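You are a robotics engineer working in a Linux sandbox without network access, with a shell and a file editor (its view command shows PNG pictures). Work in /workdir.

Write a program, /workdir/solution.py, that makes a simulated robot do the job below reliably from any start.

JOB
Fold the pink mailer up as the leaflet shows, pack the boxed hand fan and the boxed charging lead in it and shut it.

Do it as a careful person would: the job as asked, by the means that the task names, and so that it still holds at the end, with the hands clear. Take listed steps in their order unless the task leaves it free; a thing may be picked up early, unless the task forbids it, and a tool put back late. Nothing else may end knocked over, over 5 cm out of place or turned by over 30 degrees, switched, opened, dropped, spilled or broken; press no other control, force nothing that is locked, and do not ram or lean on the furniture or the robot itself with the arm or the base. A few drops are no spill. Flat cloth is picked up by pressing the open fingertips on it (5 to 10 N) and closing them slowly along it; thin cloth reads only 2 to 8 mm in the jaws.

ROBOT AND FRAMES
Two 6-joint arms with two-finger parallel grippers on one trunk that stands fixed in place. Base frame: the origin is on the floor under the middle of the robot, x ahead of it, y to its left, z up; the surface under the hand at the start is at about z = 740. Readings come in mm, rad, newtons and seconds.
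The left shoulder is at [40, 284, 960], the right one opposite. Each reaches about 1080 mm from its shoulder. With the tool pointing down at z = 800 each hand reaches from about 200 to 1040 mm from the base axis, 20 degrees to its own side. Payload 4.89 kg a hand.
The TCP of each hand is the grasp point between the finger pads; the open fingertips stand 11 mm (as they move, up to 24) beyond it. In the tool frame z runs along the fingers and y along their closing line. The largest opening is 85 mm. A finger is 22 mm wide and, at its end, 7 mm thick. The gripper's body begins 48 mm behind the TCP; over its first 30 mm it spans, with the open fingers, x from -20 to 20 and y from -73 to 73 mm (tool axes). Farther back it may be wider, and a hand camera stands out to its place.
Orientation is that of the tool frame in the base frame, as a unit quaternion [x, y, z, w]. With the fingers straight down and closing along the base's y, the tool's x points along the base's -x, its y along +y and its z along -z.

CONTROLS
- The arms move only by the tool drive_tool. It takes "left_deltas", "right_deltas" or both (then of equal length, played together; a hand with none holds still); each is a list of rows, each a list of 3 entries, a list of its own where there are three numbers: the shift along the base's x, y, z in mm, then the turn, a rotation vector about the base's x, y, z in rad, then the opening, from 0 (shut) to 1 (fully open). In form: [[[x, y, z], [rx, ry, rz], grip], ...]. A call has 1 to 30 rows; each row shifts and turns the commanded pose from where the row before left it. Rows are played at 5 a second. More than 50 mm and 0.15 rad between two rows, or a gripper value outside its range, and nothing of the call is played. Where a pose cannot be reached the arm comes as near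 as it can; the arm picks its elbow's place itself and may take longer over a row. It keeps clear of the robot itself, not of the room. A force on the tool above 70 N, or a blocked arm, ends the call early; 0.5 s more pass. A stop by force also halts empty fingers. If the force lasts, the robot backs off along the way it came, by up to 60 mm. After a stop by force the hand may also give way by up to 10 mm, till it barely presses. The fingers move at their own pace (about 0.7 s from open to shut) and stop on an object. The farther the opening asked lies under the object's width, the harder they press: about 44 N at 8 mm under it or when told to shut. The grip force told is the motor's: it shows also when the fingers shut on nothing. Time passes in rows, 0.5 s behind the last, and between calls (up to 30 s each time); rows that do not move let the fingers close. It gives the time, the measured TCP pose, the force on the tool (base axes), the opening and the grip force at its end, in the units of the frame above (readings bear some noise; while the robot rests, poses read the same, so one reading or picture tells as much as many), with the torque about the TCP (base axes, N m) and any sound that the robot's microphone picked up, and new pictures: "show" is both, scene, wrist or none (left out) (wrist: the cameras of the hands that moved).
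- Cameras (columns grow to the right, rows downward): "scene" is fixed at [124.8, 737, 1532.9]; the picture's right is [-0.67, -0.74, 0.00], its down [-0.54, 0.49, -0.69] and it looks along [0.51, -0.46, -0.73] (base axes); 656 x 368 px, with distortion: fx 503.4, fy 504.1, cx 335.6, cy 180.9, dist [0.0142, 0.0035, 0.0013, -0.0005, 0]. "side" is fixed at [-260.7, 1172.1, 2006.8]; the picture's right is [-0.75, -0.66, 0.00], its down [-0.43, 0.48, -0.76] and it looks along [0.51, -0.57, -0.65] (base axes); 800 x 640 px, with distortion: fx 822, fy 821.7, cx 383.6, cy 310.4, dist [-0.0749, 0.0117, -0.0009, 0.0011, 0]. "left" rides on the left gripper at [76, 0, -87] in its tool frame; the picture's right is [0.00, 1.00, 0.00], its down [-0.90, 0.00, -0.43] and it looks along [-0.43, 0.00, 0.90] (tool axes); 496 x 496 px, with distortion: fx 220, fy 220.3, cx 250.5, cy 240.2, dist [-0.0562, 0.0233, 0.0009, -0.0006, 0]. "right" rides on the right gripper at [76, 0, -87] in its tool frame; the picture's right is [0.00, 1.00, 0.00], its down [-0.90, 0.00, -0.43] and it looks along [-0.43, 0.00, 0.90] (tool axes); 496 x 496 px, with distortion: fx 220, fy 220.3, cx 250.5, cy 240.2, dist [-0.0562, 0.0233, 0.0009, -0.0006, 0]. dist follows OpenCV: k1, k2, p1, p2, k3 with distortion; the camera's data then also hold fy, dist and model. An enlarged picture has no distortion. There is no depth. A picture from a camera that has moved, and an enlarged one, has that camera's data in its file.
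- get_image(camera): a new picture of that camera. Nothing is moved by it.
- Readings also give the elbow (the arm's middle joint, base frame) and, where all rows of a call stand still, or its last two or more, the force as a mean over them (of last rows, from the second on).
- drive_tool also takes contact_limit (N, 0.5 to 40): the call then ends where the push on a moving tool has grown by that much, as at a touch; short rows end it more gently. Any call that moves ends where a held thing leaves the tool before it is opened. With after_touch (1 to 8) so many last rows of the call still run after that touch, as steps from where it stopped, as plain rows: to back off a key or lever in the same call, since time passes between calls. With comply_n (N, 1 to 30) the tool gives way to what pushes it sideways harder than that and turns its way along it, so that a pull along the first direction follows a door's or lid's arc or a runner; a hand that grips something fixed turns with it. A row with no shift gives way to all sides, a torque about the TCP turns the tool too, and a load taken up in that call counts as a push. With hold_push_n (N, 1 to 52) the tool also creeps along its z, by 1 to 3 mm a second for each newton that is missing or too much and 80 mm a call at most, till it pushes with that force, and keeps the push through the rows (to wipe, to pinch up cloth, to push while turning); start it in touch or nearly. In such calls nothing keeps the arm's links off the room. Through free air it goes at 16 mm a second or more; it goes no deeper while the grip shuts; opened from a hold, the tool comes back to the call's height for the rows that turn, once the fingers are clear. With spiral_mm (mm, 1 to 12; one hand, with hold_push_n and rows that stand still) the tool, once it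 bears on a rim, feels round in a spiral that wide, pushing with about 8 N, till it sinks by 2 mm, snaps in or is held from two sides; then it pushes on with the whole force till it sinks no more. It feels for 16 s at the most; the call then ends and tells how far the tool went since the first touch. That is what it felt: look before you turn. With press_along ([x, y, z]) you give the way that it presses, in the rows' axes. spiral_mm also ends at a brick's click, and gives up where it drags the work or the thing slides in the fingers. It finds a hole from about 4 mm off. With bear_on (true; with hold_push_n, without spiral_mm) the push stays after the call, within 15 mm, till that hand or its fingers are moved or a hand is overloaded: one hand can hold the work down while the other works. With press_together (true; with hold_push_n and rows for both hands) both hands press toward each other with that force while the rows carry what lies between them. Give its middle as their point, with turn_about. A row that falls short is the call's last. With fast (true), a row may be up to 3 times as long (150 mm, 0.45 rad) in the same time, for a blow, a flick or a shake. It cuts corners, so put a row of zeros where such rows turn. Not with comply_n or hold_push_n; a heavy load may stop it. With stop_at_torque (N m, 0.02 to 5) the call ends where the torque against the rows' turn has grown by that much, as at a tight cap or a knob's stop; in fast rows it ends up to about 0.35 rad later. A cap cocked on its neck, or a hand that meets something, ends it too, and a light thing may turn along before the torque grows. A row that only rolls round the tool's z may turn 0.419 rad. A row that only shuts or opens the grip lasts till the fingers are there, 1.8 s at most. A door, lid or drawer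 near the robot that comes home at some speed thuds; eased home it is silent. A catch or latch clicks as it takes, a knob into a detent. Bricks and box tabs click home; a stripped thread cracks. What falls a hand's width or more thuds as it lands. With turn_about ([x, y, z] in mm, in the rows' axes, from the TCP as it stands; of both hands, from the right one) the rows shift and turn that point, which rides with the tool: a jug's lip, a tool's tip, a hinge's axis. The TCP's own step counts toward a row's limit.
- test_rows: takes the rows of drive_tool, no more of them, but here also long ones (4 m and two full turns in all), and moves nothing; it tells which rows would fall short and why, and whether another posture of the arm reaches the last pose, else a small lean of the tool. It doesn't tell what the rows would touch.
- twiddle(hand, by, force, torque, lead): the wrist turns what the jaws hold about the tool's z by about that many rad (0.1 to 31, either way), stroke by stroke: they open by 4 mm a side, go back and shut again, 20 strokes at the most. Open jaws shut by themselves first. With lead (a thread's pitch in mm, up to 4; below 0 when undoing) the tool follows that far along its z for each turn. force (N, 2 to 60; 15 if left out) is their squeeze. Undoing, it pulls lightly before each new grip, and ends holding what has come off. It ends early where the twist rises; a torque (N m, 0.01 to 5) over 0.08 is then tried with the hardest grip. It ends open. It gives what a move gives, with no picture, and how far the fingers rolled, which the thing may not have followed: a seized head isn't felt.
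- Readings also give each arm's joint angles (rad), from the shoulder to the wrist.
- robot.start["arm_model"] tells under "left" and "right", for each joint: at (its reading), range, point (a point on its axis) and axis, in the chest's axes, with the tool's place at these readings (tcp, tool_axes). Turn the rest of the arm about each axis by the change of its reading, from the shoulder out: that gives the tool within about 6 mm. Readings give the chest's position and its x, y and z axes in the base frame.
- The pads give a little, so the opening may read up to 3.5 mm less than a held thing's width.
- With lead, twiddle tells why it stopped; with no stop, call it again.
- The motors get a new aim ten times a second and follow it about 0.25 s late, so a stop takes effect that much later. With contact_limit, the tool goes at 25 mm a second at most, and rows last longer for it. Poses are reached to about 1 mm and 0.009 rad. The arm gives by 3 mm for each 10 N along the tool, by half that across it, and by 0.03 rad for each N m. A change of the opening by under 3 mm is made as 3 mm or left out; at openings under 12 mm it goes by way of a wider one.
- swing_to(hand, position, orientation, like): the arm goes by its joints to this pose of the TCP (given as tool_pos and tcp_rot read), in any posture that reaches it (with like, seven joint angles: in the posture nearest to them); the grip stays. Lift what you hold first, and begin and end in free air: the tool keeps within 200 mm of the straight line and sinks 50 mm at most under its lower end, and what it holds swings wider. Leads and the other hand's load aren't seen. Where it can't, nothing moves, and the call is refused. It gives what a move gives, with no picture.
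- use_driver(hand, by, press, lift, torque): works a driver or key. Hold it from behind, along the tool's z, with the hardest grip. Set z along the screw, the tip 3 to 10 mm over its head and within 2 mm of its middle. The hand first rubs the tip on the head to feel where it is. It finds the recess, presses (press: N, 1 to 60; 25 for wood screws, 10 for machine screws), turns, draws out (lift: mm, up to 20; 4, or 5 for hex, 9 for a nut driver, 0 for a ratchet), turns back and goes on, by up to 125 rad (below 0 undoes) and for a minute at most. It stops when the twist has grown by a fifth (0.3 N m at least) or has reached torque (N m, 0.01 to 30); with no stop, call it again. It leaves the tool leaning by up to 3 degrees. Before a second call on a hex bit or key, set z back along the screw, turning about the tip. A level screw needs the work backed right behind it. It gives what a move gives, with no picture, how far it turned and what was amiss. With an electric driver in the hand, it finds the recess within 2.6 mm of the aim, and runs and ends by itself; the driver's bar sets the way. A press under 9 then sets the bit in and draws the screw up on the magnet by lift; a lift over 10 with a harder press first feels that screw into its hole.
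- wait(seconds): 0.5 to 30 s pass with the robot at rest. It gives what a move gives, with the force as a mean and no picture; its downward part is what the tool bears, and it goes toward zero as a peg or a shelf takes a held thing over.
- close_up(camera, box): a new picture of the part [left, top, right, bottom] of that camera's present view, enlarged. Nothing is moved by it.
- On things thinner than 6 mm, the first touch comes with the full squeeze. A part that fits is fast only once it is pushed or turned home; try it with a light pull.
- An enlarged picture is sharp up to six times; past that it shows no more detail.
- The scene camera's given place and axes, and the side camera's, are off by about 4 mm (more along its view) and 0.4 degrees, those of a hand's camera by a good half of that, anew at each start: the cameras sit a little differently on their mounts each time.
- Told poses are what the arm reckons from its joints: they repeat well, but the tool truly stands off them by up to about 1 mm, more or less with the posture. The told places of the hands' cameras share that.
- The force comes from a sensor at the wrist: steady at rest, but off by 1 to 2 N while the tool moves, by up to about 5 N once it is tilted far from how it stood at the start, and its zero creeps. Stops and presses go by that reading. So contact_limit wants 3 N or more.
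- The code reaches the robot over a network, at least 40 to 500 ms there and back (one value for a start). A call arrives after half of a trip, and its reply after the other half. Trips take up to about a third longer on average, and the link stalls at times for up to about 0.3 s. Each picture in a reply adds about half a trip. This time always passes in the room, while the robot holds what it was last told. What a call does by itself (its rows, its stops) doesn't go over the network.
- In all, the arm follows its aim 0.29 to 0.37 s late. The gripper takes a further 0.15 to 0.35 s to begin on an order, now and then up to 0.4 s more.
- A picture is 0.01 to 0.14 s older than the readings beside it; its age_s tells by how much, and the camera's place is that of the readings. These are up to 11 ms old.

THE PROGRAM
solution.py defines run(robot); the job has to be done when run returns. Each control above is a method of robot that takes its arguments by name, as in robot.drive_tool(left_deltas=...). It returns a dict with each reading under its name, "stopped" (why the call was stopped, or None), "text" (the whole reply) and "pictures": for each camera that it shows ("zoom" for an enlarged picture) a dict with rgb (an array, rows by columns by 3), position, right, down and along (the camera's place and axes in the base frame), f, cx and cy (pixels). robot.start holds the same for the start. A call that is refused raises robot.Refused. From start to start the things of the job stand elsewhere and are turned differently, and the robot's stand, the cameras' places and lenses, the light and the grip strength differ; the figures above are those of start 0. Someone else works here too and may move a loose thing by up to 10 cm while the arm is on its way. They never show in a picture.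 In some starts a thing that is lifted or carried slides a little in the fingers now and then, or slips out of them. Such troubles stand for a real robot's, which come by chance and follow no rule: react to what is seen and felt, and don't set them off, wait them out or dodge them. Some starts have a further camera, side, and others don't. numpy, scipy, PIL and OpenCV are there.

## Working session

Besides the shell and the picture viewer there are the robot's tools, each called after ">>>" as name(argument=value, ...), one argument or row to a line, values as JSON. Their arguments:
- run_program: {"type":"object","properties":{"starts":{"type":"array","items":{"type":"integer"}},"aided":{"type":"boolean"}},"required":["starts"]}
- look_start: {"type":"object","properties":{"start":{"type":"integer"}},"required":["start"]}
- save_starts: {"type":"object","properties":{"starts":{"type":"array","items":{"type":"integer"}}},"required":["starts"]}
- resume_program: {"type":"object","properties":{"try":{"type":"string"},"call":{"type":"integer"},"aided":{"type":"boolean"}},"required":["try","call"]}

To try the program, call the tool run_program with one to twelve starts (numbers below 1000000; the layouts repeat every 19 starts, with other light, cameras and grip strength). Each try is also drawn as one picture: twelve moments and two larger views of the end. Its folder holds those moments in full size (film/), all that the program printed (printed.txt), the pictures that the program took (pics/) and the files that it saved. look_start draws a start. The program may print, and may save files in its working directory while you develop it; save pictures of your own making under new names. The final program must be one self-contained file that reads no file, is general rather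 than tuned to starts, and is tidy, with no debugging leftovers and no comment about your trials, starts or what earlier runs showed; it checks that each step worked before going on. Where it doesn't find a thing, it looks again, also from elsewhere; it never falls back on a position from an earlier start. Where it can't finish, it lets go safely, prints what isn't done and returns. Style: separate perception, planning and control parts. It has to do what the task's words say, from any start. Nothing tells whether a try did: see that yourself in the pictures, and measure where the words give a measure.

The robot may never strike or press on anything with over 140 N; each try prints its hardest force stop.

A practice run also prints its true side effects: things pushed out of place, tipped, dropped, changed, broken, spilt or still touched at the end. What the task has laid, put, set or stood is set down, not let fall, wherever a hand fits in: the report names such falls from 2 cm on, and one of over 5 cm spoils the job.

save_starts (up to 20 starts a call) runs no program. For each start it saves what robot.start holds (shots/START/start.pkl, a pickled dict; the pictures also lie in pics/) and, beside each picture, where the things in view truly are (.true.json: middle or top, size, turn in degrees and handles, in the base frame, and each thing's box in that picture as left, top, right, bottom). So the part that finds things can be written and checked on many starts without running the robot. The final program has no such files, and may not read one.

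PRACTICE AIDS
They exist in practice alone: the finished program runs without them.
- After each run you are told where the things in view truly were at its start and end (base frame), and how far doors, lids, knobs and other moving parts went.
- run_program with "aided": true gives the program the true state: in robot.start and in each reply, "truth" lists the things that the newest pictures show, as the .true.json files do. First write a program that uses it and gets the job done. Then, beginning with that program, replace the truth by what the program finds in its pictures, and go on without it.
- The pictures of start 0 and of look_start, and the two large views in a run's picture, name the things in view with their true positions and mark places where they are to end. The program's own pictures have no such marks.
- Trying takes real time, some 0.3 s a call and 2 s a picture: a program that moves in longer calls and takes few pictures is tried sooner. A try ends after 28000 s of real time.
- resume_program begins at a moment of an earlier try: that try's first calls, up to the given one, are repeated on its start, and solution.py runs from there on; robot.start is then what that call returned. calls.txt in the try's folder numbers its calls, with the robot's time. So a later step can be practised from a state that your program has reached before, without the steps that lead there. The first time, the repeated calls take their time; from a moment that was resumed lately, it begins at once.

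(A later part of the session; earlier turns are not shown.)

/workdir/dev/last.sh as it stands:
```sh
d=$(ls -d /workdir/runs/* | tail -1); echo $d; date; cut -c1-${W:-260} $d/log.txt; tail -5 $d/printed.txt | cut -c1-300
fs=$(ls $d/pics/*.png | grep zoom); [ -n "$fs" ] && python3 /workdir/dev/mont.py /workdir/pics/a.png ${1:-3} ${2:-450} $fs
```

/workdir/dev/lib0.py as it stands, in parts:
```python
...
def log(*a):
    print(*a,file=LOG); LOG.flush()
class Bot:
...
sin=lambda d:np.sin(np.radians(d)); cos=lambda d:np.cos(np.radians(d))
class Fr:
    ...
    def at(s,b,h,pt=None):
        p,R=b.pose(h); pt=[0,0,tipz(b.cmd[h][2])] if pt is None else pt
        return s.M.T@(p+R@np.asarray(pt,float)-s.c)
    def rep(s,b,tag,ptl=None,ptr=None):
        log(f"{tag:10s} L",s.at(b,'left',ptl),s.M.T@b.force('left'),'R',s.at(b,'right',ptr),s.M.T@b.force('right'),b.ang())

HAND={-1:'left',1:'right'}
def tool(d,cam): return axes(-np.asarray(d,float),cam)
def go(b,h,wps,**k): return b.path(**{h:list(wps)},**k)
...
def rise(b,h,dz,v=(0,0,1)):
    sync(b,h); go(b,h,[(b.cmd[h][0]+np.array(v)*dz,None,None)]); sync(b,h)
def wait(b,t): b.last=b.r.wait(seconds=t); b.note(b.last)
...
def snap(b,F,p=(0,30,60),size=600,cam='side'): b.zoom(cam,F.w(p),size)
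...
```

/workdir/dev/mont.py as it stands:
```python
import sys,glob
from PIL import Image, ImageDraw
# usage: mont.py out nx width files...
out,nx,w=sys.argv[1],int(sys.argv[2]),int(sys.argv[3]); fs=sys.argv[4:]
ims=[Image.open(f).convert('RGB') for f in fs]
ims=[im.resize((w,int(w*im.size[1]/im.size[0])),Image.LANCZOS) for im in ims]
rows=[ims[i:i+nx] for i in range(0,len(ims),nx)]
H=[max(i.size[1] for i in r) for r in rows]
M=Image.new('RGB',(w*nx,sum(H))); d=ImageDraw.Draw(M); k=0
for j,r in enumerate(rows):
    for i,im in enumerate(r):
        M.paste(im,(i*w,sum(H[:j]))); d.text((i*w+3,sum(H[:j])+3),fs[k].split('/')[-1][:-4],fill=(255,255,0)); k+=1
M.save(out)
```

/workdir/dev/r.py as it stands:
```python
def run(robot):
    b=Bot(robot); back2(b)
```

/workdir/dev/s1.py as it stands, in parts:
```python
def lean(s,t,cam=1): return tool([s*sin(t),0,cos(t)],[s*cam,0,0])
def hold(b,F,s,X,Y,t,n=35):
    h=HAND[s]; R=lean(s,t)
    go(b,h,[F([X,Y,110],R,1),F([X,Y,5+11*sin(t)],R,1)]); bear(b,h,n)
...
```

>>> resume_program(
  try="016_start5",
  call=39,
  aided=true,
)

```text
start 5: the program ran to its end; ended at 165 s after 13 calls; force stops 0; side effects: mailer right inner is still touched; picture: runs/017_start5/film.png
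truly, at the start (base frame, mm): pink mailer middle [672.0, 166.0, 741.0], turned -92.0 degrees; boxed hand fan middle [630.0, -183.0, 758.0], turned 29.0 degrees; pink mailer inside top [676.0, 166.0, 743.0], turned -92.0 degrees; boxed charging lead middle [839.0, -143.0, 749.0], turned -35.0 degrees; pink mailer left front ear middle [574.0, 305.0, 741.0], turned to -0.0 degrees (shut 90.0, open 0.0); pink mailer left outer wall middle [677.0, 312.0, 741.0], turned to -0.0 degrees (shut 90.0, open 0.0); pink mailer left wall top middle [678.0, 353.0, 741.0], turned to 0.0 degrees (shut 90.0, open 0.0); pink mailer left inner wall middle [680.0, 393.0, 741.0], turned to 0.0 degrees (shut 90.0, open 0.0); electric cross screwdriver middle [663.0, -521.0, 899.0], turned 0.0 degrees; pink mailer right inner wall middle [664.0, -61.0, 741.0], turned to 0.0 degrees (shut 90.0, open 0.0); cross screwdriver middle [748.0, -521.0, 841.0], turned 0.0 degrees; pink mailer right wall top middle [665.0, -21.0, 741.0], turned to 0.0 degrees (shut 90.0, open 0.0); pink mailer front wall middle [568.0, 170.0, 741.0], turned to 0.0 degrees (shut 90.0, open 0.0); way bar (green end pushed in: it drives in; red: o middle [663.0, -526.0, 848.0], slid to 5.0 (shut -5.0, open 5.0); pink mailer left back ear middle [779.0, 298.0, 741.0], turned to 0.0 degrees (shut 90.0, open 0.0); pink mailer right outer wall middle [667.0, 20.0, 741.0], turned to -0.0 degrees (shut 90.0, open 0.0)
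truly, at the end (base frame, mm): pink mailer middle [609.0, 190.0, 742.0], turned -90.0 degrees; boxed hand fan middle [630.0, -183.0, 758.0], turned 29.0 degrees; pink mailer inside top [613.0, 190.0, 743.0], turned -90.0 degrees; boxed charging lead middle [839.0, -143.0, 749.0], turned -35.0 degrees; pink mailer right inner wall middle [611.0, -37.0, 741.0], turned to 0.8 degrees (shut 90.0, open 0.0); pink mailer right wall top middle [610.0, 3.0, 741.0], turned to -0.6 degrees (shut 90.0, open 0.0); pink mailer right outer wall middle [610.0, 44.0, 742.0], turned to -0.2 degrees (shut 90.0, open 0.0); pink mailer left lid wing middle [757.0, 317.0, 837.0], turned to -0.8 degrees (shut 90.0, open 0.0); pink mailer right front ear middle [536.0, 54.0, 777.0], turned to -1.3 degrees (shut 90.0, open 0.0); pink mailer right back ear middle [709.0, 56.0, 757.0], turned to 0.1 degrees (shut 90.0, open 0.0); pink mailer left back ear middle [707.0, 326.0, 757.0], turned to 0.0 degrees (shut 90.0, open 0.0); pink mailer right lid wing middle [759.0, 66.0, 837.0], turned to -0.7 degrees (shut 90.0, open 0.0); pink mailer left wall top middle [607.0, 377.0, 742.0], turned to -0.0 degrees (shut 90.0, open 0.0); pink mailer lid middle [757.0, 191.0, 837.0], turned to 52.4 degrees (shut 90.0, open 0.0); pink mailer left inner wall middle [607.0, 417.0, 742.0], turned to -0.0 degrees (shut 90.0, open 0.0); pink mailer tuck flap middle [785.0, 192.0, 931.0], turned to -10.1 degrees (shut 90.0, open 0.0)
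truly, parts that move: pink mailer left front ear turns from 90 (shut) to 0 (open) degrees: -0 at the start, -1.3 to -0 on the way, -1.3 at the end; pink mailer left outer wall turns from 90 (shut) to 0 (open) degrees: -0 at the start, -0.1 to 0.2 on the way, 0 at the end; pink mailer left wall top turns from 90 (shut) to 0 (open) degrees: 0 at the start, 0 to 0 on the way, -0 at the end; pink mailer left inner wall turns from 90 (shut) to 0 (open) degrees: 0 at the start, 0 to 0 on the way, -0 at the end; pink mailer right inner wall turns from 90 (shut) to 0 (open) degrees: 0 at the start, 0 to 1 on the way, 0.8 at the end; pink mailer right wall top turns from 90 (shut) to 0 (open) degrees: 0 at the start, -0.8 to 0 on the way, -0.6 at the end; pink mailer front wall turns from 90 (shut) to 0 (open) degrees: 0 at the start, 0 to 88.6 on the way, 80 at the end; way bar (green end pushed in: it drives in; red: o slides from -5 (shut) to 5 (open) mm: 5 at the start, 5 to 5 on the way, 5 at the end
```

```bash
cd /workdir; bash dev/last.sh 2 600
```

```text
/workdir/runs/017_start5
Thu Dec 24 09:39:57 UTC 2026
   ! {'stopped': 'stopped in row 4 (left hand): the held thing left the tool; the commanded pose is now the measured one'}
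el135      L [-39.9 -75.6 155.2] [1.4 1.  1.4] R [214.4  -0.8   5.4] [ 0.1 -5.8 35.2] m[608.0, 190.0, 742.0] -89.0 t0 FW=80 LFE=-1 LLW=-1 L=92 RFE=-1 RIW=1 RLW=-1 RWT=-1 TF=-11
el135      L [ -39.8 -105.8  175.4] [4.  3.2 2.8] R [214.4  -0.8   5.4] [-0.3 -4.4 33.9] m[608.0, 190.0, 742.0] -89.0 t0 BW=49 FW=80 LFE=-1 LLW=-1 L=77 RFE=-1 RIW=1 RLW=-1 RWT=-1 TF=-9
el127      L [-40.2  32.8  48.6] [4.  3.3 2.3] R [214.4  -0.7   5.4] [-0.7 -4.6 34.3] m[608.0, 190.0, 742.0] -89.0 t0 BW=21 FW=80 LFE=-1 LLW=-1 L=49 RFE=-1 RIW=1 RWT=-1
el140      L [-39.5  22.8  40. ] [4.2 4.3 2.8] R [214.4  -0.7   5.4] [-0.3 -4.2 33.8] m[608.0, 190.0, 742.0] -89.0 t0 BW=21 FW=80 LFE=-1 LLW=-1 L=48 RFE=-1 RIW=1 RWT=-1
el144      L [-39.8  21.4  36.2] [4.5 3.2 2.2] R [214.4  -0.7   5.4] [-0.2 -4.6 34.5] m[608.0, 190.0, 742.0] -89.0 t0 BW=23 FW=80 LFE=-1 LLW=-1 L=48 RFE=-1 RIW=1 RWT=-1
w3         L [-39.8  21.4  36. ] [4.4 3.3 2.3] R [214.4  -0.7   5.4] [-0.3 -4.1 33.9] m[608.0, 190.0, 742.0] -89.0 t0 BW=23 FW=80 LFE=-1 LLW=-1 L=48 RFE=-1 RIW=1 RWT=-1
w4         L [-39.8  21.4  36. ] [4.3 3.4 2. ] R [214.4  -0.6   5.4] [-0.2 -4.2 34.2] m[609.0, 190.0, 742.0] -89.0 t0 BW=23 FW=80 LFE=-1 LLW=-1 L=48 RFE=-1 RIW=1 RWT=-1
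w8         L [-39.8  21.4  36. ] [4.4 3.2 2.2] R [214.4  -0.6   5.4] [-0.2 -4.  34.1] m[609.0, 190.0, 742.0] -90.0 t0 BW=24 FW=80 LFE=-1 LLW=-1 L=48 RFE=-1 RIW=1 RWT=-1
free       L [-40.3  88.8  55.5] [4.1 2.8 2.5] R [214.4  -0.6   5.4] [-0.3 -3.8 33.8] m[609.0, 190.0, 742.0] -90.0 t0 BW=13 LLW=-1 L=38 RFE=-1 RIW=1 RLW=-1 RWT=-1 TF=-10
```

```bash
cd /workdir/dev; sed -i 's|log(f"{tag:10s} L"|log(f"{b.last['"'time'"']:.1f} {tag:8s} L"|' lib0.py; grep -n 'tag:8s' lib0.py | cut -c1-100
cat > last.sh <<'E'
d=$(ls -d /workdir/runs/* | tail -1); echo $d; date
python3 - $d <<'P' | cut -c1-${W:-250}
import sys,re
d=sys.argv[1]; C=[(int(l.split()[0]),float(l.split()[1])) for l in open(d+'/calls.txt') if l[0].isdigit()]
for l in open(d+'/log.txt'):
    m=re.match(r'(\d+\.\d) ',l)
    if m: t=float(m[1]); l='#%d '%min(C,key=lambda c:abs(c[1]-t))[0]+l[m.end():]
    print(re.sub(r'(?<=\d)\.0\b','',re.sub(r'\[ +','[',re.sub(' +',' ',l.rstrip()))))
P
tail -5 $d/printed.txt | cut -c1-300
fs=$(ls $d/pics/*.png | grep zoom); [ -n "$fs" ] && python3 /workdir/dev/mont.py /workdir/pics/a.png ${1:-3} ${2:-450} $fs
E
cat lib0.py s1.py s2.py r.py > ../solution.py
```

```text
73:        log(f"{b.last['time']:.1f} {tag:8s} L",s.at(b,'left',ptl),s.M.T@b.force('left'),'R',s.at(
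```

>>> resume_program(
  try="016_start5",
  call=38,
  aided=true,
)

```text
start 5: the program ran to its end; ended at 164 s after 13 calls; force stops 0; side effects: mailer right inner is still touched; picture: runs/018_start5/film.png
truly, at the start (base frame, mm): pink mailer middle [672.0, 166.0, 741.0], turned -92.0 degrees; boxed hand fan middle [630.0, -183.0, 758.0], turned 29.0 degrees; pink mailer inside top [676.0, 166.0, 743.0], turned -92.0 degrees; boxed charging lead middle [839.0, -143.0, 749.0], turned -35.0 degrees; pink mailer left front ear middle [574.0, 305.0, 741.0], turned to -0.0 degrees (shut 90.0, open 0.0); pink mailer left outer wall middle [677.0, 312.0, 741.0], turned to -0.0 degrees (shut 90.0, open 0.0); pink mailer left wall top middle [678.0, 353.0, 741.0], turned to 0.0 degrees (shut 90.0, open 0.0); pink mailer left inner wall middle [680.0, 393.0, 741.0], turned to 0.0 degrees (shut 90.0, open 0.0); electric cross screwdriver middle [663.0, -521.0, 899.0], turned 0.0 degrees; pink mailer right inner wall middle [664.0, -61.0, 741.0], turned to 0.0 degrees (shut 90.0, open 0.0); cross screwdriver middle [748.0, -521.0, 841.0], turned 0.0 degrees; pink mailer right wall top middle [665.0, -21.0, 741.0], turned to 0.0 degrees (shut 90.0, open 0.0); pink mailer front wall middle [568.0, 170.0, 741.0], turned to 0.0 degrees (shut 90.0, open 0.0); way bar (green end pushed in: it drives in; red: o middle [663.0, -526.0, 848.0], slid to 5.0 (shut -5.0, open 5.0); pink mailer left back ear middle [779.0, 298.0, 741.0], turned to 0.0 degrees (shut 90.0, open 0.0); pink mailer right outer wall middle [667.0, 20.0, 741.0], turned to -0.0 degrees (shut 90.0, open 0.0)
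truly, at the end (base frame, mm): pink mailer middle [608.0, 190.0, 742.0], turned -89.0 degrees; boxed hand fan middle [630.0, -183.0, 758.0], turned 29.0 degrees; pink mailer inside top [612.0, 190.0, 743.0], turned -89.0 degrees; boxed charging lead middle [839.0, -143.0, 749.0], turned -35.0 degrees; pink mailer right inner wall middle [611.0, -37.0, 741.0], turned to 0.8 degrees (shut 90.0, open 0.0); pink mailer right wall top middle [610.0, 3.0, 741.0], turned to -0.8 degrees (shut 90.0, open 0.0); pink mailer right outer wall middle [610.0, 44.0, 742.0], turned to -0.0 degrees (shut 90.0, open 0.0); pink mailer left lid wing middle [671.0, 316.0, 881.0], turned to 0.1 degrees (shut 90.0, open 0.0); pink mailer right back ear middle [679.0, 56.0, 778.0], turned to -0.4 degrees (shut 90.0, open 0.0); pink mailer right front ear middle [536.0, 54.0, 777.0], turned to -1.3 degrees (shut 90.0, open 0.0); pink mailer left back ear middle [676.0, 326.0, 778.0], turned to -0.4 degrees (shut 90.0, open 0.0); pink mailer right lid wing middle [674.0, 65.0, 881.0], turned to 0.1 degrees (shut 90.0, open 0.0); pink mailer left wall top middle [606.0, 377.0, 742.0], turned to -0.0 degrees (shut 90.0, open 0.0); pink mailer left inner wall middle [606.0, 417.0, 742.0], turned to -0.0 degrees (shut 90.0, open 0.0); pink mailer left outer wall middle [607.0, 336.0, 742.0], turned to 0.0 degrees (shut 90.0, open 0.0); pink mailer lid middle [672.0, 191.0, 881.0], turned to 11.9 degrees (shut 90.0, open 0.0)
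truly, parts that move: pink mailer left front ear turns from 90 (shut) to 0 (open) degrees: -0 at the start, -1.3 to -0 on the way, -1.3 at the end; pink mailer left outer wall turns from 90 (shut) to 0 (open) degrees: -0 at the start, -0.1 to 0.1 on the way, 0 at the end; pink mailer left wall top turns from 90 (shut) to 0 (open) degrees: 0 at the start, 0 to 0 on the way, -0 at the end; pink mailer left inner wall turns from 90 (shut) to 0 (open) degrees: 0 at the start, 0 to 0 on the way, -0 at the end; pink mailer right inner wall turns from 90 (shut) to 0 (open) degrees: 0 at the start, 0 to 1 on the way, 0.8 at the end; pink mailer right wall top turns from 90 (shut) to 0 (open) degrees: 0 at the start, -0.8 to 0 on the way, -0.8 at the end; pink mailer front wall turns from 90 (shut) to 0 (open) degrees: 0 at the start, 0 to 88.6 on the way, 80 at the end; way bar (green end pushed in: it drives in; red: o slides from -5 (shut) to 5 (open) mm: 5 at the start, 5 to 5 on the way, 5 at the end
```

```bash
cd /workdir; bash dev/last.sh 2 600
```

```text
/workdir/runs/018_start5
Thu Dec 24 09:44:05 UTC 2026
#39 el135 L [-40.2 -137.6 201.9] [3.6 3.7 3.1] R [214.3 -0.8 5.4] [1.7 -6.5 34.3] m[608, 190, 742] -89 t0 BW=118 FW=80 LFE=-1 L=22 RFE=-1 RIW=1 RWT=-1 TF=10
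#40 el135 L [-40.7 -104.9 173.8] [3.9 4.1 3. ] R [214.3 -0.8 5.4] [1.4 -6.2 34.2] m[608, 190, 742] -89 t0 BW=120 FW=80 LFE=-1 L=20 RFE=-1 RIW=1 RWT=-1 TF=9
#41 el127 L [-40.5 33.9 47.7] [3.3 4.7 3.9] R [214.3 -0.7 5.4] [1.4 -6.3 34. ] m[608, 190, 742] -89 t0 BW=128 FW=80 L=12 RFE=-1 RIW=1 RWT=-1
#42 el140 L [-40.5 26.1 40.7] [4.1 9.8 8. ] R [214.3 -0.7 5.4] [1.4 -5.8 34.1] m[608, 190, 741] -89 t0 BW=138 FW=80 LBE=-3 L=12 RBE=-3 RFE=-1 RIW=1 RWT=-1
#43 el144 L [-40.6 24.1 38.9] [3.4 10.5 10.6] R [214.3 -0.7 5.4] [1.5 -6.2 34.2] m[608, 190, 741] -89 t0 BW=140 FW=80 LBE=-7 L=12 RBE=-7 RFE=-1 RIW=1 RWT=-1
#46 w3 L [-40.6 23.1 37.5] [2.7 8.5 8.2] R [214.3 -0.6 5.4] [1.6 -6. 34.1] m[608, 190, 741] -89 t0 BW=142 FW=80 LBE=-13 L=12 RBE=-13 RFE=-1 RIW=1 RWT=-1
#47 w4 L [-40.6 23. 37.4] [3. 8.3 8.2] R [214.3 -0.6 5.4] [1.2 -5.9 34.2] m[608, 190, 741] -89 t0 BW=142 FW=80 LBE=-13 L=12 RBE=-13 RFE=-1 RIW=1 RWT=-1
#48 w8 L [-40.6 22.9 37.4] [3.1 8. 8.2] R [214.3 -0.5 5.4] [1. -5.6 33.9] m[608, 190, 741] -89 t0 BW=142 FW=80 LBE=-13 L=12 RBE=-13 RFE=-1 RIW=1 RWT=-1
#49 free L [-39.9 88.1 53.8] [3.9 3.3 2.8] R [214.3 -0.5 5.4] [0. -5.1 35. ] m[608, 190, 742] -89 t0 BW=85 L=12 RFE=-1 RIW=1 RWT=-1 TF=7
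```

View /workdir/pics/a.png

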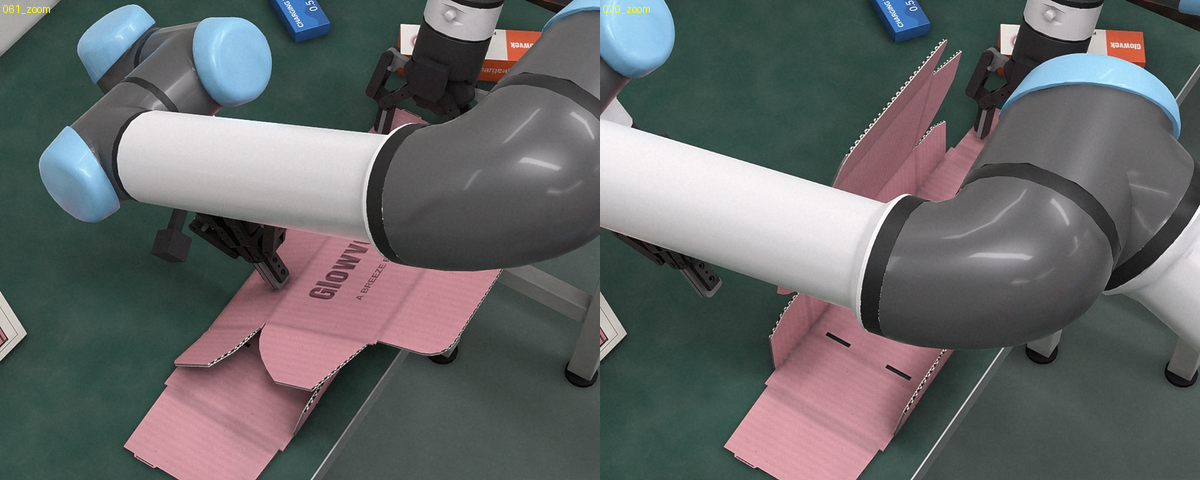

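```bash
cd /workdir/dev; cat > s3.py <<'E'
def ears(b,s):
    F=Fr(b); h=HAND[s]; R=lean(s,40)
    def E(e,a,r=45,z=22,off=12):   # e=+1 back ear, -1 front ear
        return F([s*(104.8+r*cos(a)+off*sin(a)),e*(68.5-r*sin(a)+off*cos(a)),z],R,0)
    go(b,h,[F([s*200,100,80],R,0),F([s*152,95,22],R,0)])
    go(b,h,[E(1,a) for a in (0,20,40,60,80,100)]); F.rep(b,'be')
    go(b,h,[F([s*195,0,22],R,0),F([s*195,-100,22],R,0),F([s*152,-100,22],R,0)])
    go(b,h,[E(-1,a) for a in (0,20,40,60,80,100)]); F.rep(b,'fe')
    R=tool([s*sin(10),-sin(8),1],[s,0,0]); g=0.8
    go(b,h,[F([s*200,0,42],R,g)]+[(None,None,g)]*3); F.rep(b,'out'); snap(b,F,(s*100,0,60),400)
    for X in (130,100,75,58):
        go(b,h,[F([s*X,0,42],R,g)],step=10); F.rep(b,f'x{X}')
    snap(b,F,(s*100,0,60),400)
    wait(b,10); F.rep(b,'held')
    go(b,h,[F([s*150,0,42],R,0.6)],step=15); F.rep(b,'free'); snap(b,F,(s*100,0,60),400)
E
cat > r.py <<'E'
def run(robot):
    b=Bot(robot); ears(b,-1)
E
cat lib0.py s1.py s2.py s3.py r.py > ../solution.py
```

```text
(no output)
```

>>> resume_program(
  try="018_start5",
  call=50,
  aided=true,
)

```text
start 5: the program ran to its end; ended at 196 s after 15 calls; force stops 0; side effects: mailer right inner is still touched; picture: runs/019_start5/film.png
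truly, at the start (base frame, mm): pink mailer middle [672.0, 166.0, 741.0], turned -92.0 degrees; boxed hand fan middle [630.0, -183.0, 758.0], turned 29.0 degrees; pink mailer inside top [676.0, 166.0, 743.0], turned -92.0 degrees; boxed charging lead middle [839.0, -143.0, 749.0], turned -35.0 degrees; pink mailer left front ear middle [574.0, 305.0, 741.0], turned to -0.0 degrees (shut 90.0, open 0.0); pink mailer left outer wall middle [677.0, 312.0, 741.0], turned to -0.0 degrees (shut 90.0, open 0.0); pink mailer left wall top middle [678.0, 353.0, 741.0], turned to 0.0 degrees (shut 90.0, open 0.0); pink mailer left inner wall middle [680.0, 393.0, 741.0], turned to 0.0 degrees (shut 90.0, open 0.0); electric cross screwdriver middle [663.0, -521.0, 899.0], turned 0.0 degrees; pink mailer right inner wall middle [664.0, -61.0, 741.0], turned to 0.0 degrees (shut 90.0, open 0.0); cross screwdriver middle [748.0, -521.0, 841.0], turned 0.0 degrees; pink mailer right wall top middle [665.0, -21.0, 741.0], turned to 0.0 degrees (shut 90.0, open 0.0); pink mailer front wall middle [568.0, 170.0, 741.0], turned to 0.0 degrees (shut 90.0, open 0.0); way bar (green end pushed in: it drives in; red: o middle [663.0, -526.0, 848.0], slid to 5.0 (shut -5.0, open 5.0); pink mailer left back ear middle [779.0, 298.0, 741.0], turned to 0.0 degrees (shut 90.0, open 0.0); pink mailer right outer wall middle [667.0, 20.0, 741.0], turned to -0.0 degrees (shut 90.0, open 0.0)
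truly, at the end (base frame, mm): pink mailer middle [608.0, 190.0, 742.0], turned -89.0 degrees; boxed hand fan middle [630.0, -183.0, 758.0], turned 29.0 degrees; pink mailer inside top [612.0, 190.0, 743.0], turned -89.0 degrees; boxed charging lead middle [839.0, -143.0, 749.0], turned -35.0 degrees; pink mailer right inner wall middle [611.0, -37.0, 741.0], turned to 0.8 degrees (shut 90.0, open 0.0); pink mailer right wall top middle [610.0, 3.0, 741.0], turned to -0.6 degrees (shut 90.0, open 0.0); pink mailer left outer wall middle [607.0, 336.0, 742.0], turned to 0.1 degrees (shut 90.0, open 0.0); pink mailer left wall top middle [607.0, 377.0, 742.0], turned to 0.2 degrees (shut 90.0, open 0.0); pink mailer left front ear middle [556.0, 294.0, 786.0], turned to 90.0 degrees (shut 90.0, open 0.0); pink mailer left back ear middle [655.0, 296.0, 785.0], turned to 87.7 degrees (shut 90.0, open 0.0); pink mailer right outer wall middle [610.0, 44.0, 742.0], turned to -0.3 degrees (shut 90.0, open 0.0); pink mailer left inner wall middle [606.0, 417.0, 742.0], turned to 0.1 degrees (shut 90.0, open 0.0); pink mailer right back ear middle [686.0, 56.0, 777.0], turned to -0.4 degrees (shut 90.0, open 0.0); pink mailer right front ear middle [529.0, 54.0, 775.0], turned to -1.2 degrees (shut 90.0, open 0.0); pink mailer left lid wing middle [699.0, 316.0, 879.0], turned to 0.1 degrees (shut 90.0, open 0.0); pink mailer front wall middle [528.0, 189.0, 776.0], turned to 68.5 degrees (shut 90.0, open 0.0)
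truly, parts that move: pink mailer left front ear turns from 90 (shut) to 0 (open) degrees: -0 at the start, -1.3 to 151 on the way, 90 at the end; pink mailer left outer wall turns from 90 (shut) to 0 (open) degrees: -0 at the start, -0 to 0.1 on the way, 0.1 at the end; pink mailer left wall top turns from 90 (shut) to 0 (open) degrees: 0 at the start, 0 to 0.2 on the way, 0.2 at the end; pink mailer left inner wall turns from 90 (shut) to 0 (open) degrees: 0 at the start, 0 to 0.1 on the way, 0.1 at the end; pink mailer right inner wall turns from 90 (shut) to 0 (open) degrees: 0 at the start, 0 to 0.8 on the way, 0.8 at the end; pink mailer right wall top turns from 90 (shut) to 0 (open) degrees: 0 at the start, -0.8 to 0 on the way, -0.6 at the end; pink mailer front wall turns from 90 (shut) to 0 (open) degrees: 0 at the start, 0 to 88.1 on the way, 68.5 at the end; way bar (green end pushed in: it drives in; red: o slides from -5 (shut) to 5 (open) mm: 5 at the start, 5 to 5 on the way, 5 at the end
```

```bash
cd /workdir; bash dev/last.sh 3 450
```

```text
/workdir/runs/019_start5
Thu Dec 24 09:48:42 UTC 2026
#52 be L [-109.5 22.5 21.2] [-2.1 -1. -1.3] R [214.4 -0.4 5.3] [-1.2 -4.4 33.8] m[608, 190, 742] -89 t0 BW=92 LBE=96 LFE=-1 RFE=-1 RIW=1 RWT=-1
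#54 fe L [-109.8 -21.4 21.4] [-1.7 -1.1 -1. ] R [214.4 -0.4 5.3] [-1.2 -4.3 34.2] m[608, 190, 742] -89 t0 FW=88 LBE=47 LFE=97 RFE=-1 RIW=1 RWT=-1
#55 out L [-200.5 0.3 41.6] [-1.2 -1.2 -1. ] R [214.4 -0.4 5.3] [-0.4 -4.2 33.9] m[608, 190, 742] -89 t0 LBE=47 LFE=48 RFE=-1 RIW=1 RWT=-1
#58 x130 L [-130.8 0.7 41.5] [-2.3 -0.9 -0.6] R [214.4 -0.3 5.3] [-0.8 -4.4 33.8] m[608, 190, 742] -89 t0 FW=79 LBE=70 LFE=70 RFE=-1 RIW=1 RWT=-1
#59 x100 L [-101.2 0.4 40.9] [-4. -0.7 -0.8] R [214.4 -0.3 5.3] [-0.5 -3.8 34. ] m[608, 190, 742] -89 t0 BW=82 FW=78 LBE=114 LFE=116 RFE=-1 RIW=1 RWT=-1
#60 x75 L [-75.9 0.6 41.5] [-2.9 -0.9 -0.5] R [214.4 -0.3 5.3] [-0.9 -4.1 34.1] m[608, 190, 742] -89 t0 BW=79 FW=75 LBE=139 LFE=142 RFE=-1 RIW=1 RWT=-1
#61 x58 L [-59.1 0.7 41.5] [-2.2 -1.4 -0.4] R [214.4 -0.3 5.3] [-0.9 -4. 34.3] m[608, 190, 742] -89 t0 BW=76 FW=73 LBE=147 LFE=151 L=12 RFE=-1 RIW=1 RWT=-1
#63 held L [-59.1 0.8 41.5] [-1.5 -1.3 0.1] R [214.4 -0.3 5.3] [-0.2 -3.9 34. ] m[608, 190, 742] -89 t0 BW=76 FW=73 LBE=147 LFE=151 L=12 RFE=-1 RIW=1 RWT=-1
#64 free L [-150.4 0.6 42.1] [-0.4 -0.8 -1. ] R [214.4 -0.3 5.3] [0.3 -4.1 34. ] m[608, 190, 742] -89 t0 FW=68 LBE=88 LFE=90 RFE=-1 RIW=1 RWT=-1
```

View /workdir/pics/a.png

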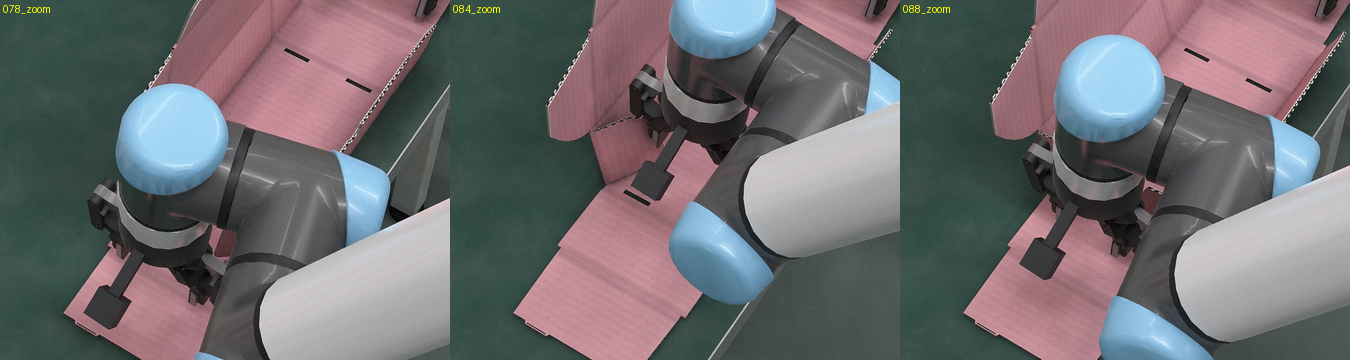

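```bash
cd /workdir/dev; cat > r.py <<'E'
def run(robot):
    b=Bot(robot); F=Fr(b)
    go(b,'left',[F([-200,0,60],lean(-1,30),0)]); F.rep(b,'away'); wait(b,8); F.rep(b,'w'); 
    go(b,'left',[F([-200,-20,160],lean(-1,30),0),F([-60,-10,120],lean(-1,30),0)]); F.rep(b,'away'); log(b.T['m back wall']['now'],b.T['m front wall']['now'])
E
cat lib0.py s1.py s2.py s3.py r.py > ../solution.py
```

```text
(no output)
```

>>> resume_program(
  try="019_start5",
  call=64,
  aided=true,
)

```text
start 5: the program ran to its end; ended at 209 s after 3 calls; force stops 0; side effects: mailer right inner is still touched; picture: runs/020_start5/film.png
truly, at the start (base frame, mm): pink mailer middle [672.0, 166.0, 741.0], turned -92.0 degrees; boxed hand fan middle [630.0, -183.0, 758.0], turned 29.0 degrees; pink mailer inside top [676.0, 166.0, 743.0], turned -92.0 degrees; boxed charging lead middle [839.0, -143.0, 749.0], turned -35.0 degrees; pink mailer left front ear middle [574.0, 305.0, 741.0], turned to -0.0 degrees (shut 90.0, open 0.0); pink mailer left outer wall middle [677.0, 312.0, 741.0], turned to -0.0 degrees (shut 90.0, open 0.0); pink mailer left wall top middle [678.0, 353.0, 741.0], turned to 0.0 degrees (shut 90.0, open 0.0); pink mailer left inner wall middle [680.0, 393.0, 741.0], turned to 0.0 degrees (shut 90.0, open 0.0); electric cross screwdriver middle [663.0, -521.0, 899.0], turned 0.0 degrees; pink mailer right inner wall middle [664.0, -61.0, 741.0], turned to 0.0 degrees (shut 90.0, open 0.0); cross screwdriver middle [748.0, -521.0, 841.0], turned 0.0 degrees; pink mailer right wall top middle [665.0, -21.0, 741.0], turned to 0.0 degrees (shut 90.0, open 0.0); pink mailer front wall middle [568.0, 170.0, 741.0], turned to 0.0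 degrees (shut 90.0, open 0.0); way bar (green end pushed in: it drives in; red: o middle [663.0, -526.0, 848.0], slid to 5.0 (shut -5.0, open 5.0); pink mailer left back ear middle [779.0, 298.0, 741.0], turned to 0.0 degrees (shut 90.0, open 0.0); pink mailer right outer wall middle [667.0, 20.0, 741.0], turned to -0.0 degrees (shut 90.0, open 0.0)
truly, at the end (base frame, mm): pink mailer middle [609.0, 190.0, 742.0], turned -89.0 degrees; boxed hand fan middle [630.0, -183.0, 758.0], turned 29.0 degrees; pink mailer inside top [613.0, 190.0, 743.0], turned -89.0 degrees; boxed charging lead middle [839.0, -143.0, 749.0], turned -35.0 degrees; pink mailer right inner wall middle [611.0, -37.0, 741.0], turned to 0.8 degrees (shut 90.0, open 0.0); pink mailer right wall top middle [610.0, 3.0, 741.0], turned to -0.6 degrees (shut 90.0, open 0.0); pink mailer right outer wall middle [610.0, 44.0, 742.0], turned to -0.2 degrees (shut 90.0, open 0.0); pink mailer left front ear middle [556.0, 294.0, 786.0], turned to 90.0 degrees (shut 90.0, open 0.0); pink mailer right back ear middle [686.0, 55.0, 777.0], turned to -0.4 degrees (shut 90.0, open 0.0); pink mailer left lid wing middle [699.0, 316.0, 879.0], turned to 0.1 degrees (shut 90.0, open 0.0); pink mailer left back ear middle [655.0, 296.0, 785.0], turned to 87.7 degrees (shut 90.0, open 0.0); pink mailer right front ear middle [530.0, 54.0, 775.0], turned to -1.2 degrees (shut 90.0, open 0.0); pink mailer lid middle [700.0, 191.0, 879.0], turned to 11.6 degrees (shut 90.0, open 0.0); pink mailer front wall middle [528.0, 189.0, 776.0], turned to 68.5 degrees (shut 90.0, open 0.0); pink mailer back wall middle [685.0, 191.0, 778.0], turned to 74.2 degrees (shut 90.0, open 0.0); pink mailer left outer wall middle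 [607.0, 336.0, 742.0], turned to 0.1 degrees (shut 90.0, open 0.0)
truly, parts that move: pink mailer left front ear turns from 90 (shut) to 0 (open) degrees: -0 at the start, -1.3 to 151 on the way, 90 at the end; pink mailer left outer wall turns from 90 (shut) to 0 (open) degrees: -0 at the start, -0 to 0.1 on the way, 0.1 at the end; pink mailer left wall top turns from 90 (shut) to 0 (open) degrees: 0 at the start, 0 to 0.2 on the way, 0.2 at the end; pink mailer left inner wall turns from 90 (shut) to 0 (open) degrees: 0 at the start, 0 to 0.1 on the way, 0.1 at the end; pink mailer right inner wall turns from 90 (shut) to 0 (open) degrees: 0 at the start, 0 to 0.8 on the way, 0.8 at the end; pink mailer right wall top turns from 90 (shut) to 0 (open) degrees: 0 at the start, -0.8 to 0 on the way, -0.6 at the end; pink mailer front wall turns from 90 (shut) to 0 (open) degrees: 0 at the start, 0 to 88.1 on the way, 68.5 at the end; way bar (green end pushed in: it drives in; red: o slides from -5 (shut) to 5 (open) mm: 5 at the start, 5 to 5 on the way, 5 at the end
```

```bash
cd /workdir; bash dev/last.sh 3 450
```

```text
/workdir/runs/020_start5
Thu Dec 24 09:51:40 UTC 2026
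#65 away L [-200.2 0.3 59.9] [-0.5 -0.8 -0.8] R [214.4 -0.3 5.3] [0.5 -4.4 34.3] m[609, 190, 742] -89 t0 LBE=88 LFE=90 RFE=-1 RIW=1 RWT=-1
#66 w L [-200.1 0.2 59.6] [-0.5 -0.6 -0.8] R [214.4 -0.2 5.3] [-0.2 -4.1 34.2] m[609, 190, 742] -89 t0 LBE=88 LFE=90 RFE=-1 RIW=1 RWT=-1
#67 away L [-60.1 -11. 119.5] [-0.6 -0.9 -0.9] R [214.4 -0.3 5.3] [-0.4 -3.7 34.3] m[609, 190, 742] -89 t0 BW=74 FW=68 LBE=88 LFE=90 L=12 RFE=-1 RIW=1 RWT=-1
#16 68.5ls: cannot access '/workdir/runs/020_start5/pics/*.png': No such file or directory
```

```bash
cd /workdir/dev; python3 - <<'E'
s=open('s3.py').read()
s=s.replace("; snap(b,F,(s*100,0,60),400)","").replace("    snap(b,F,(s*100,0,60),400)\n","")
s=s.replace("""    go(b,h,[F([s*150,0,42],R,0.6)],step=15); F.rep(b,'free')""","""    go(b,h,[(None,None,0)]*5); F.rep(b,'shut')
    go(b,h,[F([s*80,0,42],R,0),F([s*150,0,42],R,0)],step=15); F.rep(b,'free')""")
s=s.replace("for X in (130,100,75,58)","for X in (58,)")
s+='''def nudge(b,s):
    F=Fr(b); h=HAND[s]; R=lean(s,50,-1)
    for e in (1,-1):
        go(b,h,[F([s*160,0,50],R,0),F([s*160,e*110,50],R,0),F([s*95,e*110,50],R,0)])
        go(b,h,[F([s*95,e*74,50],R,0)],step=10); F.rep(b,'nudge')
        go(b,h,[F([s*95,e*110,50],R,0),F([s*160,e*110,50],R,0)]); F.rep(b,'nudged')
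'''
open('s3.py','w').write(s)
E
cat > s4.py <<'E'
def side_up(b,s):
    F=Fr(b); h=HAND[s]; R=tool([s*sin(3),0,cos(3)],[0,-1,0]); A=[0,42.5*np.sign(s*R[0,1]),11]
    Q=lambda o,z:F([s*(260.5+o),0,z],R,1,A)
    go(b,h,[Q(7,70),Q(7,10),Q(7,4)])
    go(b,h,[Q(7,-4)],step=0.5,opts=dict(contact_limit=3)); z=F.at(b,h,A)[2]-0.7
    go(b,h,[Q(-3,z)],step=2); F.rep(b,'in',A,A)
    P=lambda e,r,dz:F([s*(108.3+r*cos(e)),-e/6*(e>35),1.5+r*sin(e)-dz],R,1,A)
    go(b,h,[P(5,149,1.5),P(10,148.5,1.5),P(16,147.5,1.5),P(22,146.5,1.5)]); F.rep(b,'pry',A,A)
    go(b,h,[Q(8,55),Q(8,10),Q(7,2)]); F.rep(b,'free',A,A)
    go(b,h,[Q(-2,1),P(5,149,5),P(12,148,5),P(20,147,5),P(28,147,5),P(35,147,5)]); F.rep(b,'pry2',A,A)
    go(b,h,[Q(8,75),Q(8,10),Q(7,4)]); F.rep(b,'free',A,A)
    go(b,h,[Q(-2,4)]+[P(e,148,15) for e in (12,20,30,40,50)]); F.rep(b,'50',A,A)
    go(b,h,[P(e,150,18) for e in (60,70)]); F.rep(b,'70',A,A)
    go(b,h,[P(e,150,20) for e in (80,90,96)]); F.rep(b,'96',A,A)
    snap(b,F,(s*100,0,60),400,HAND[-s])
E
cat > r.py <<'E'
def run(robot):
    b=Bot(robot); F=Fr(b)
    hold(b,F,-1,-215,0,20); rise(b,'right',70); ears(b,1); nudge(b,1); side_up(b,1)
E
cat lib0.py s1.py s2.py s3.py s4.py r.py > ../solution.py
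```

```text
(no output)
```

>>> resume_program(
  try="019_start5",
  call=64,
  aided=true,
)

```text
start 5: the program ran to its end; ended at 291 s after 34 calls; force stops 0; side effects: mailer right front ear is still touched; mailer left inner is still touched; picture: runs/021_start5/film.png
truly, at the start (base frame, mm): pink mailer middle [672.0, 166.0, 741.0], turned -92.0 degrees; boxed hand fan middle [630.0, -183.0, 758.0], turned 29.0 degrees; pink mailer inside top [676.0, 166.0, 743.0], turned -92.0 degrees; boxed charging lead middle [839.0, -143.0, 749.0], turned -35.0 degrees; pink mailer left front ear middle [574.0, 305.0, 741.0], turned to -0.0 degrees (shut 90.0, open 0.0); pink mailer left outer wall middle [677.0, 312.0, 741.0], turned to -0.0 degrees (shut 90.0, open 0.0); pink mailer left wall top middle [678.0, 353.0, 741.0], turned to 0.0 degrees (shut 90.0, open 0.0); pink mailer left inner wall middle [680.0, 393.0, 741.0], turned to 0.0 degrees (shut 90.0, open 0.0); electric cross screwdriver middle [663.0, -521.0, 899.0], turned 0.0 degrees; pink mailer right inner wall middle [664.0, -61.0, 741.0], turned to 0.0 degrees (shut 90.0, open 0.0); cross screwdriver middle [748.0, -521.0, 841.0], turned 0.0 degrees; pink mailer right wall top middle [665.0, -21.0, 741.0], turned to 0.0 degrees (shut 90.0, open 0.0); pink mailer front wall middle [568.0, 170.0, 741.0], turned to 0.0 degrees (shut 90.0, open 0.0); way bar (green end pushed in: it drives in; red: o middle [663.0, -526.0, 848.0], slid to 5.0 (shut -5.0, open 5.0); pink mailer left back ear middle [779.0, 298.0, 741.0], turned to 0.0 degrees (shut 90.0, open 0.0); pink mailer right outer wall middle [667.0, 20.0, 741.0], turned to -0.0 degrees (shut 90.0, open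 0.0)
truly, at the end (base frame, mm): pink mailer middle [609.0, 190.0, 742.0], turned -89.0 degrees; boxed hand fan middle [632.0, -182.0, 758.0], turned 29.0 degrees; pink mailer inside top [613.0, 190.0, 744.0], turned -89.0 degrees; boxed charging lead middle [839.0, -143.0, 749.0], turned -35.0 degrees; pink mailer left inner wall middle [607.0, 417.0, 741.0], turned to 0.9 degrees (shut 90.0, open 0.0); pink mailer left wall top middle [607.0, 377.0, 741.0], turned to -0.9 degrees (shut 90.0, open 0.0); pink mailer right front ear middle [547.0, 97.0, 789.0], turned to 112.8 degrees (shut 90.0, open 0.0); pink mailer left outer wall middle [608.0, 336.0, 742.0], turned to 0.4 degrees (shut 90.0, open 0.0); pink mailer front wall middle [522.0, 190.0, 773.0], turned to 56.7 degrees (shut 90.0, open 0.0); pink mailer right back ear middle [662.0, 83.0, 788.0], turned to 83.8 degrees (shut 90.0, open 0.0); pink mailer right outer wall middle [610.0, 44.0, 743.0], turned to 0.0 degrees (shut 90.0, open 0.0); pink mailer left back ear middle [660.0, 297.0, 786.0], turned to 87.5 degrees (shut 90.0, open 0.0); pink mailer left front ear middle [547.0, 295.0, 788.0], turned to 89.9 degrees (shut 90.0, open 0.0); pink mailer back wall middle [689.0, 191.0, 777.0], turned to 68.5 degrees (shut 90.0, open 0.0); pink mailer right wall top middle [611.0, 3.0, 744.0], turned to -0.5 degrees (shut 90.0, open 0.0); pink mailer right lid wing middle [706.0, 69.0, 879.0], turned to 20.4 degrees (shut 90.0, open 0.0)
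truly, parts that move: pink mailer left front ear turns from 90 (shut) to 0 (open) degrees: -0 at the start, -0 to 90 on the way, 89.9 at the end; pink mailer left outer wall turns from 90 (shut) to 0 (open) degrees: -0 at the start, -0 to 1.1 on the way, 0.4 at the end; pink mailer left wall top turns from 90 (shut) to 0 (open) degrees: 0 at the start, -0.9 to 0.2 on the way, -0.9 at the end; pink mailer left inner wall turns from 90 (shut) to 0 (open) degrees: 0 at the start, 0 to 0.9 on the way, 0.9 at the end; pink mailer right inner wall turns from 90 (shut) to 0 (open) degrees: 0 at the start, 0 to 0.8 on the way, 0.6 at the end; pink mailer right wall top turns from 90 (shut) to 0 (open) degrees: 0 at the start, -0.6 to 0 on the way, -0.5 at the end; pink mailer front wall turns from 90 (shut) to 0 (open) degrees: 0 at the start, 0 to 87.9 on the way, 56.7 at the end; way bar (green end pushed in: it drives in; red: o slides from -5 (shut) to 5 (open) mm: 5 at the start, 5 to 5 on the way, 5 at the end
```

```bash
cd /workdir; bash dev/last.sh 3 450
```

```text
/workdir/runs/021_start5
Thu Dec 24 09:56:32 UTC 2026
#69 be L [-215.6 -0.1 5.5] [4.9 -5.7 33.9] R [109.5 22.3 22.8] [4.8 -0.2 1.6] m[609, 190, 743] -89 t1 BW=75 LBE=88 LFE=90 LIW=1 LOW=1 LWT=-1 RBE=96 RFE=-1 RIW=1 RLW=48 RWT=-1
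#71 fe L [-215.6 -0.1 5.5] [4.8 -5.9 36.2] R [109.4 -22.3 22.6] [2.2 -0.2 0.1] m[609, 190, 742] -89 t0 FW=88 LBE=88 LFE=90 LIW=1 LWT=-1 RBE=47 RFE=97 RIW=1 RLW=20
#72 out L [-215.6 -0.1 5.6] [4.6 -6.3 36.2] R [199.8 -0.5 42.3] [0.2 -0.6 -0.2] m[609, 190, 742] -89 t0 LBE=88 LFE=90 LIW=1 LWT=-1 RBE=38 RFE=48 RIW=1 RLW=20
#73 x58 L [-215.6 -0.1 5.5] [4.2 -5.8 36.2] R [57.3 -0.6 42.4] [0.7 -1. 1. ] m[609, 190, 742] -89 t0 BW=71 FW=73 LBE=88 LFE=90 LIW=1 LWT=-1 RBE=143 RFE=152 RLW=20
#74 held L [-215.7 0. 5.5] [4.2 -5.3 35.8] R [57.5 -0.4 42.3] [0.8 -0.9 1. ] m[609, 190, 742] -89 t0 BW=71 FW=73 LBE=88 LFE=90 LIW=1 LWT=-1 RBE=143 RFE=151 RLW=20
#75 shut L [-215.7 0.1 5.5] [3.8 -5.4 35.7] R [55.6 0.6 34.7] [0.4 -0.6 -0.2] m[609, 190, 742] -89 t0 BW=67 FW=74 LBE=88 LFE=90 LIW=1 LWT=-1 RBE=84 RFE=90 RLW=20
#76 free L [-215.7 0.1 5.5] [4.2 -5.1 35.8] R [149.3 -0.6 42.8] [-0.2 -0.5 -0.5] m[609, 190, 742] -89 t0 FW=74 LBE=88 LFE=90 LIW=1 LWT=-1 RBE=84 RFE=90 RIW=1 RLW=20
 ! {'right hand out of reach, approached as far as the arm can': 'row 18 (row 18: joint 6 at its end (1 is at the shoulder); short by 3 mm and 0.14 rad)'}
 ! {'right hand out of reach, approached as far as the arm can': 'row 1 (row 1: joint 6 at its end (1 is at the shoulder); short by 5 mm and 0.07 rad)'}
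#79 nudge L [-215.7 0.2 5.5] [1.4 -5.6 35. ] R [115.6 8.4 48.9] [0.9 -0.7 -0.5] m[609, 190, 742] -89 t0 FW=74 LBE=88 LFE=90 LIW=1 LWT=-1 RBE=84 RFE=90 RIW=1 RLW=20
 ! {'right hand out of reach, approached as far as the arm can': 'row 1 (row 1: joint 6 at its end (1 is at the shoulder); short by 11 mm and 0.105 rad)'}
#80 nudged L [-215.7 0.2 5.5] [1.5 -5.6 35.8] R [114.1 9.3 49.9] [0.9 -1. -0.7] m[609, 190, 742] -89 t0 FW=74 LBE=88 LFE=90 LIW=1 LWT=-1 RBE=84 RFE=90 RIW=1 RLW=20
 ! {'right hand out of reach, approached as far as the arm can': 'row 1 (row 1: joint 6 at its end (1 is at the shoulder); short by 6 mm and 0.105 rad)'}
 ! {'right hand out of reach, approached as far as the arm can': 'row 1 (row 1: joint 6 at its end (1 is at the shoulder); short by 7 mm and 0.105 rad)'}
#82 nudge L [-215.8 0.2 5.5] [1.3 -5.6 35.5] R [111.8 7.9 49.5] [1.2 -0.5 -0.4] m[609, 190, 742] -89 t0 FW=74 LBE=88 LFE=90 LIW=1 LWT=-1 RBE=84 RFE=90 RIW=1 RLW=20
 ! {'right hand out of reach, approached as far as the arm can': 'row 1 (row 1: joint 6 at its end (1 is at the shoulder); short by 10 mm and 0.105 rad)'}
#83 nudged L [-215.8 0.2 5.5] [1.3 -5.7 36.1] R [110.6 5.4 49.9] [1. -0.6 -0.3] m[609, 190, 742] -89 t0 FW=74 LBE=88 LFE=90 LIW=1 LWT=-1 RBE=84 RFE=90 RIW=1 RLW=20
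 ! {'right hand out of reach, approached as far as the arm can': 'row 1 (row 1: joint 6 at its end (1 is at the shoulder); short by 5 mm and 0.122 rad)'}
 ! {'stopped': "stopped in row 16 (right hand): touch's line, as far along as the tool got"}
 ! {'stopped': 'stopped in row 23 (right hand): the arm was blocked (forearm on something outside); the commanded pose is now the measured one', 'the right forearm leant on something, up to 74 N': '', 'h
#90 in L [-215.6 -42.5 5.4] [2.4 -6.9 40.1] R [30.4 -78.7 70. ] [1.5 -0.1 -0.7] m[609, 190, 744] -89 t1 BW=68 FW=59 LBE=88 LFE=90 LIW=1 LOW=1 LWT=-1 RBE=84 RFE=113 RLW=20
 ! {'right hand out of reach, approached as far as the arm can': 'row 1 (row 1: joint 6 at its end (1 is at the shoulder); short by 8 mm and 0.122 rad)', 'the right forearm leant on something, up to 23
#91 pry L [-215.7 -41.9 5.6] [1.4 -4.1 34.3] R [30.6 -79.4 69.8] [1.5 0.5 -0.8] m[609, 190, 742] -89 t0 BW=68 FW=58 LBE=88 LFE=90 LIW=1 LWT=-1 RBE=84 RFE=113 RLW=20
 ! {'right hand out of reach, approached as far as the arm can': 'row 1 (row 1: joint 6 at its end (1 is at the shoulder); short by 8 mm and 0.122 rad)', 'the right forearm leant on something, up to 20
#92 free L [-215.7 -41.9 5.6] [1.4 -4.4 34.1] R [30.7 -79.2 69.9] [1.4 -0.2 -0.7] m[609, 190, 742] -89 t0 BW=68 FW=58 LBE=88 LFE=90 LIW=1 LWT=-1 RBE=84 RFE=112 RLW=20
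 ! {'right hand out of reach, approached as far as the arm can': 'row 1 (row 1: joint 6 at its end (1 is at the shoulder); short by 8 mm and 0.122 rad)', 'the right forearm leant on something, up to 65
#93 pry2 L [-215.7 -42.2 5.5] [2.5 -2.7 34.3] R [30.1 -80.1 73.5] [0.8 0.4 -1.2] m[609, 190, 743] -89 t1 BW=68 FW=58 LBE=88 LFE=90 LIW=1 LOW=1 LWT=-1 RBE=84 RFE=112 RLW=20
 ! {'right hand out of reach, approached as far as the arm can': 'row 1 (row 1: joint 6 at its end (1 is at the shoulder); short by 8 mm and 0.122 rad)', 'the right forearm leant on something, up to 70
#94 free L [-215.7 -42.4 5.4] [2.1 -3.7 34.7] R [30.1 -80.1 73.6] [0.7 0.3 -1.3] m[609, 190, 743] -89 t1 BW=68 FW=58 LBE=88 LFE=90 LIW=1 LOW=1 LWT=-1 RBE=84 RFE=112 RLW=20
 ! {'right hand out of reach, approached as far as the arm can': 'row 1 (row 1: joint 6 at its end (1 is at the shoulder); short by 8 mm and 0.122 rad)', 'the right forearm leant on something, up to 64
#95 50 L [-215.7 -42.4 5.4] [2.3 -3.8 34.8] R [30.2 -80.1 73.7] [0.8 0.1 -1.3] m[609, 190, 743] -89 t1 BW=68 FW=58 LBE=88 LFE=90 LIW=1 LOW=1 LWT=-1 RBE=84 RFE=112 RLW=20
 ! {'right hand out of reach, approached as far as the arm can': 'row 1 (row 1: joint 6 at its end (1 is at the shoulder); short by 6 mm and 0.122 rad)', 'the right forearm leant on something, up to 63
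#96 70 L [-215.7 -42.4 5.4] [2.4 -3.7 34.8] R [30.2 -80.1 73.7] [0.9 0.1 -1.2] m[609, 190, 743] -89 t1 BW=68 FW=58 LBE=88 LFE=90 LIW=1 LOW=1 LWT=-1 RBE=84 RFE=112 RLW=20
 ! {'stopped': 'stopped in row 2 (right hand): the arm was blocked (forearm on something outside); the commanded pose is now the measured one', 'right hand out of reach, approached as far as the arm can'
#97 96 L [-215.7 -42.2 5.5] [1.6 -6.9 40.2] R [29.4 -80.7 75.1] [0.7 -0.6 -1.1] m[609, 190, 743] -89 t1 BW=68 FW=57 LBE=88 LFE=90 LIW=1 LOW=1 LWT=-1 RBE=84 RFE=113 RLW=20
```

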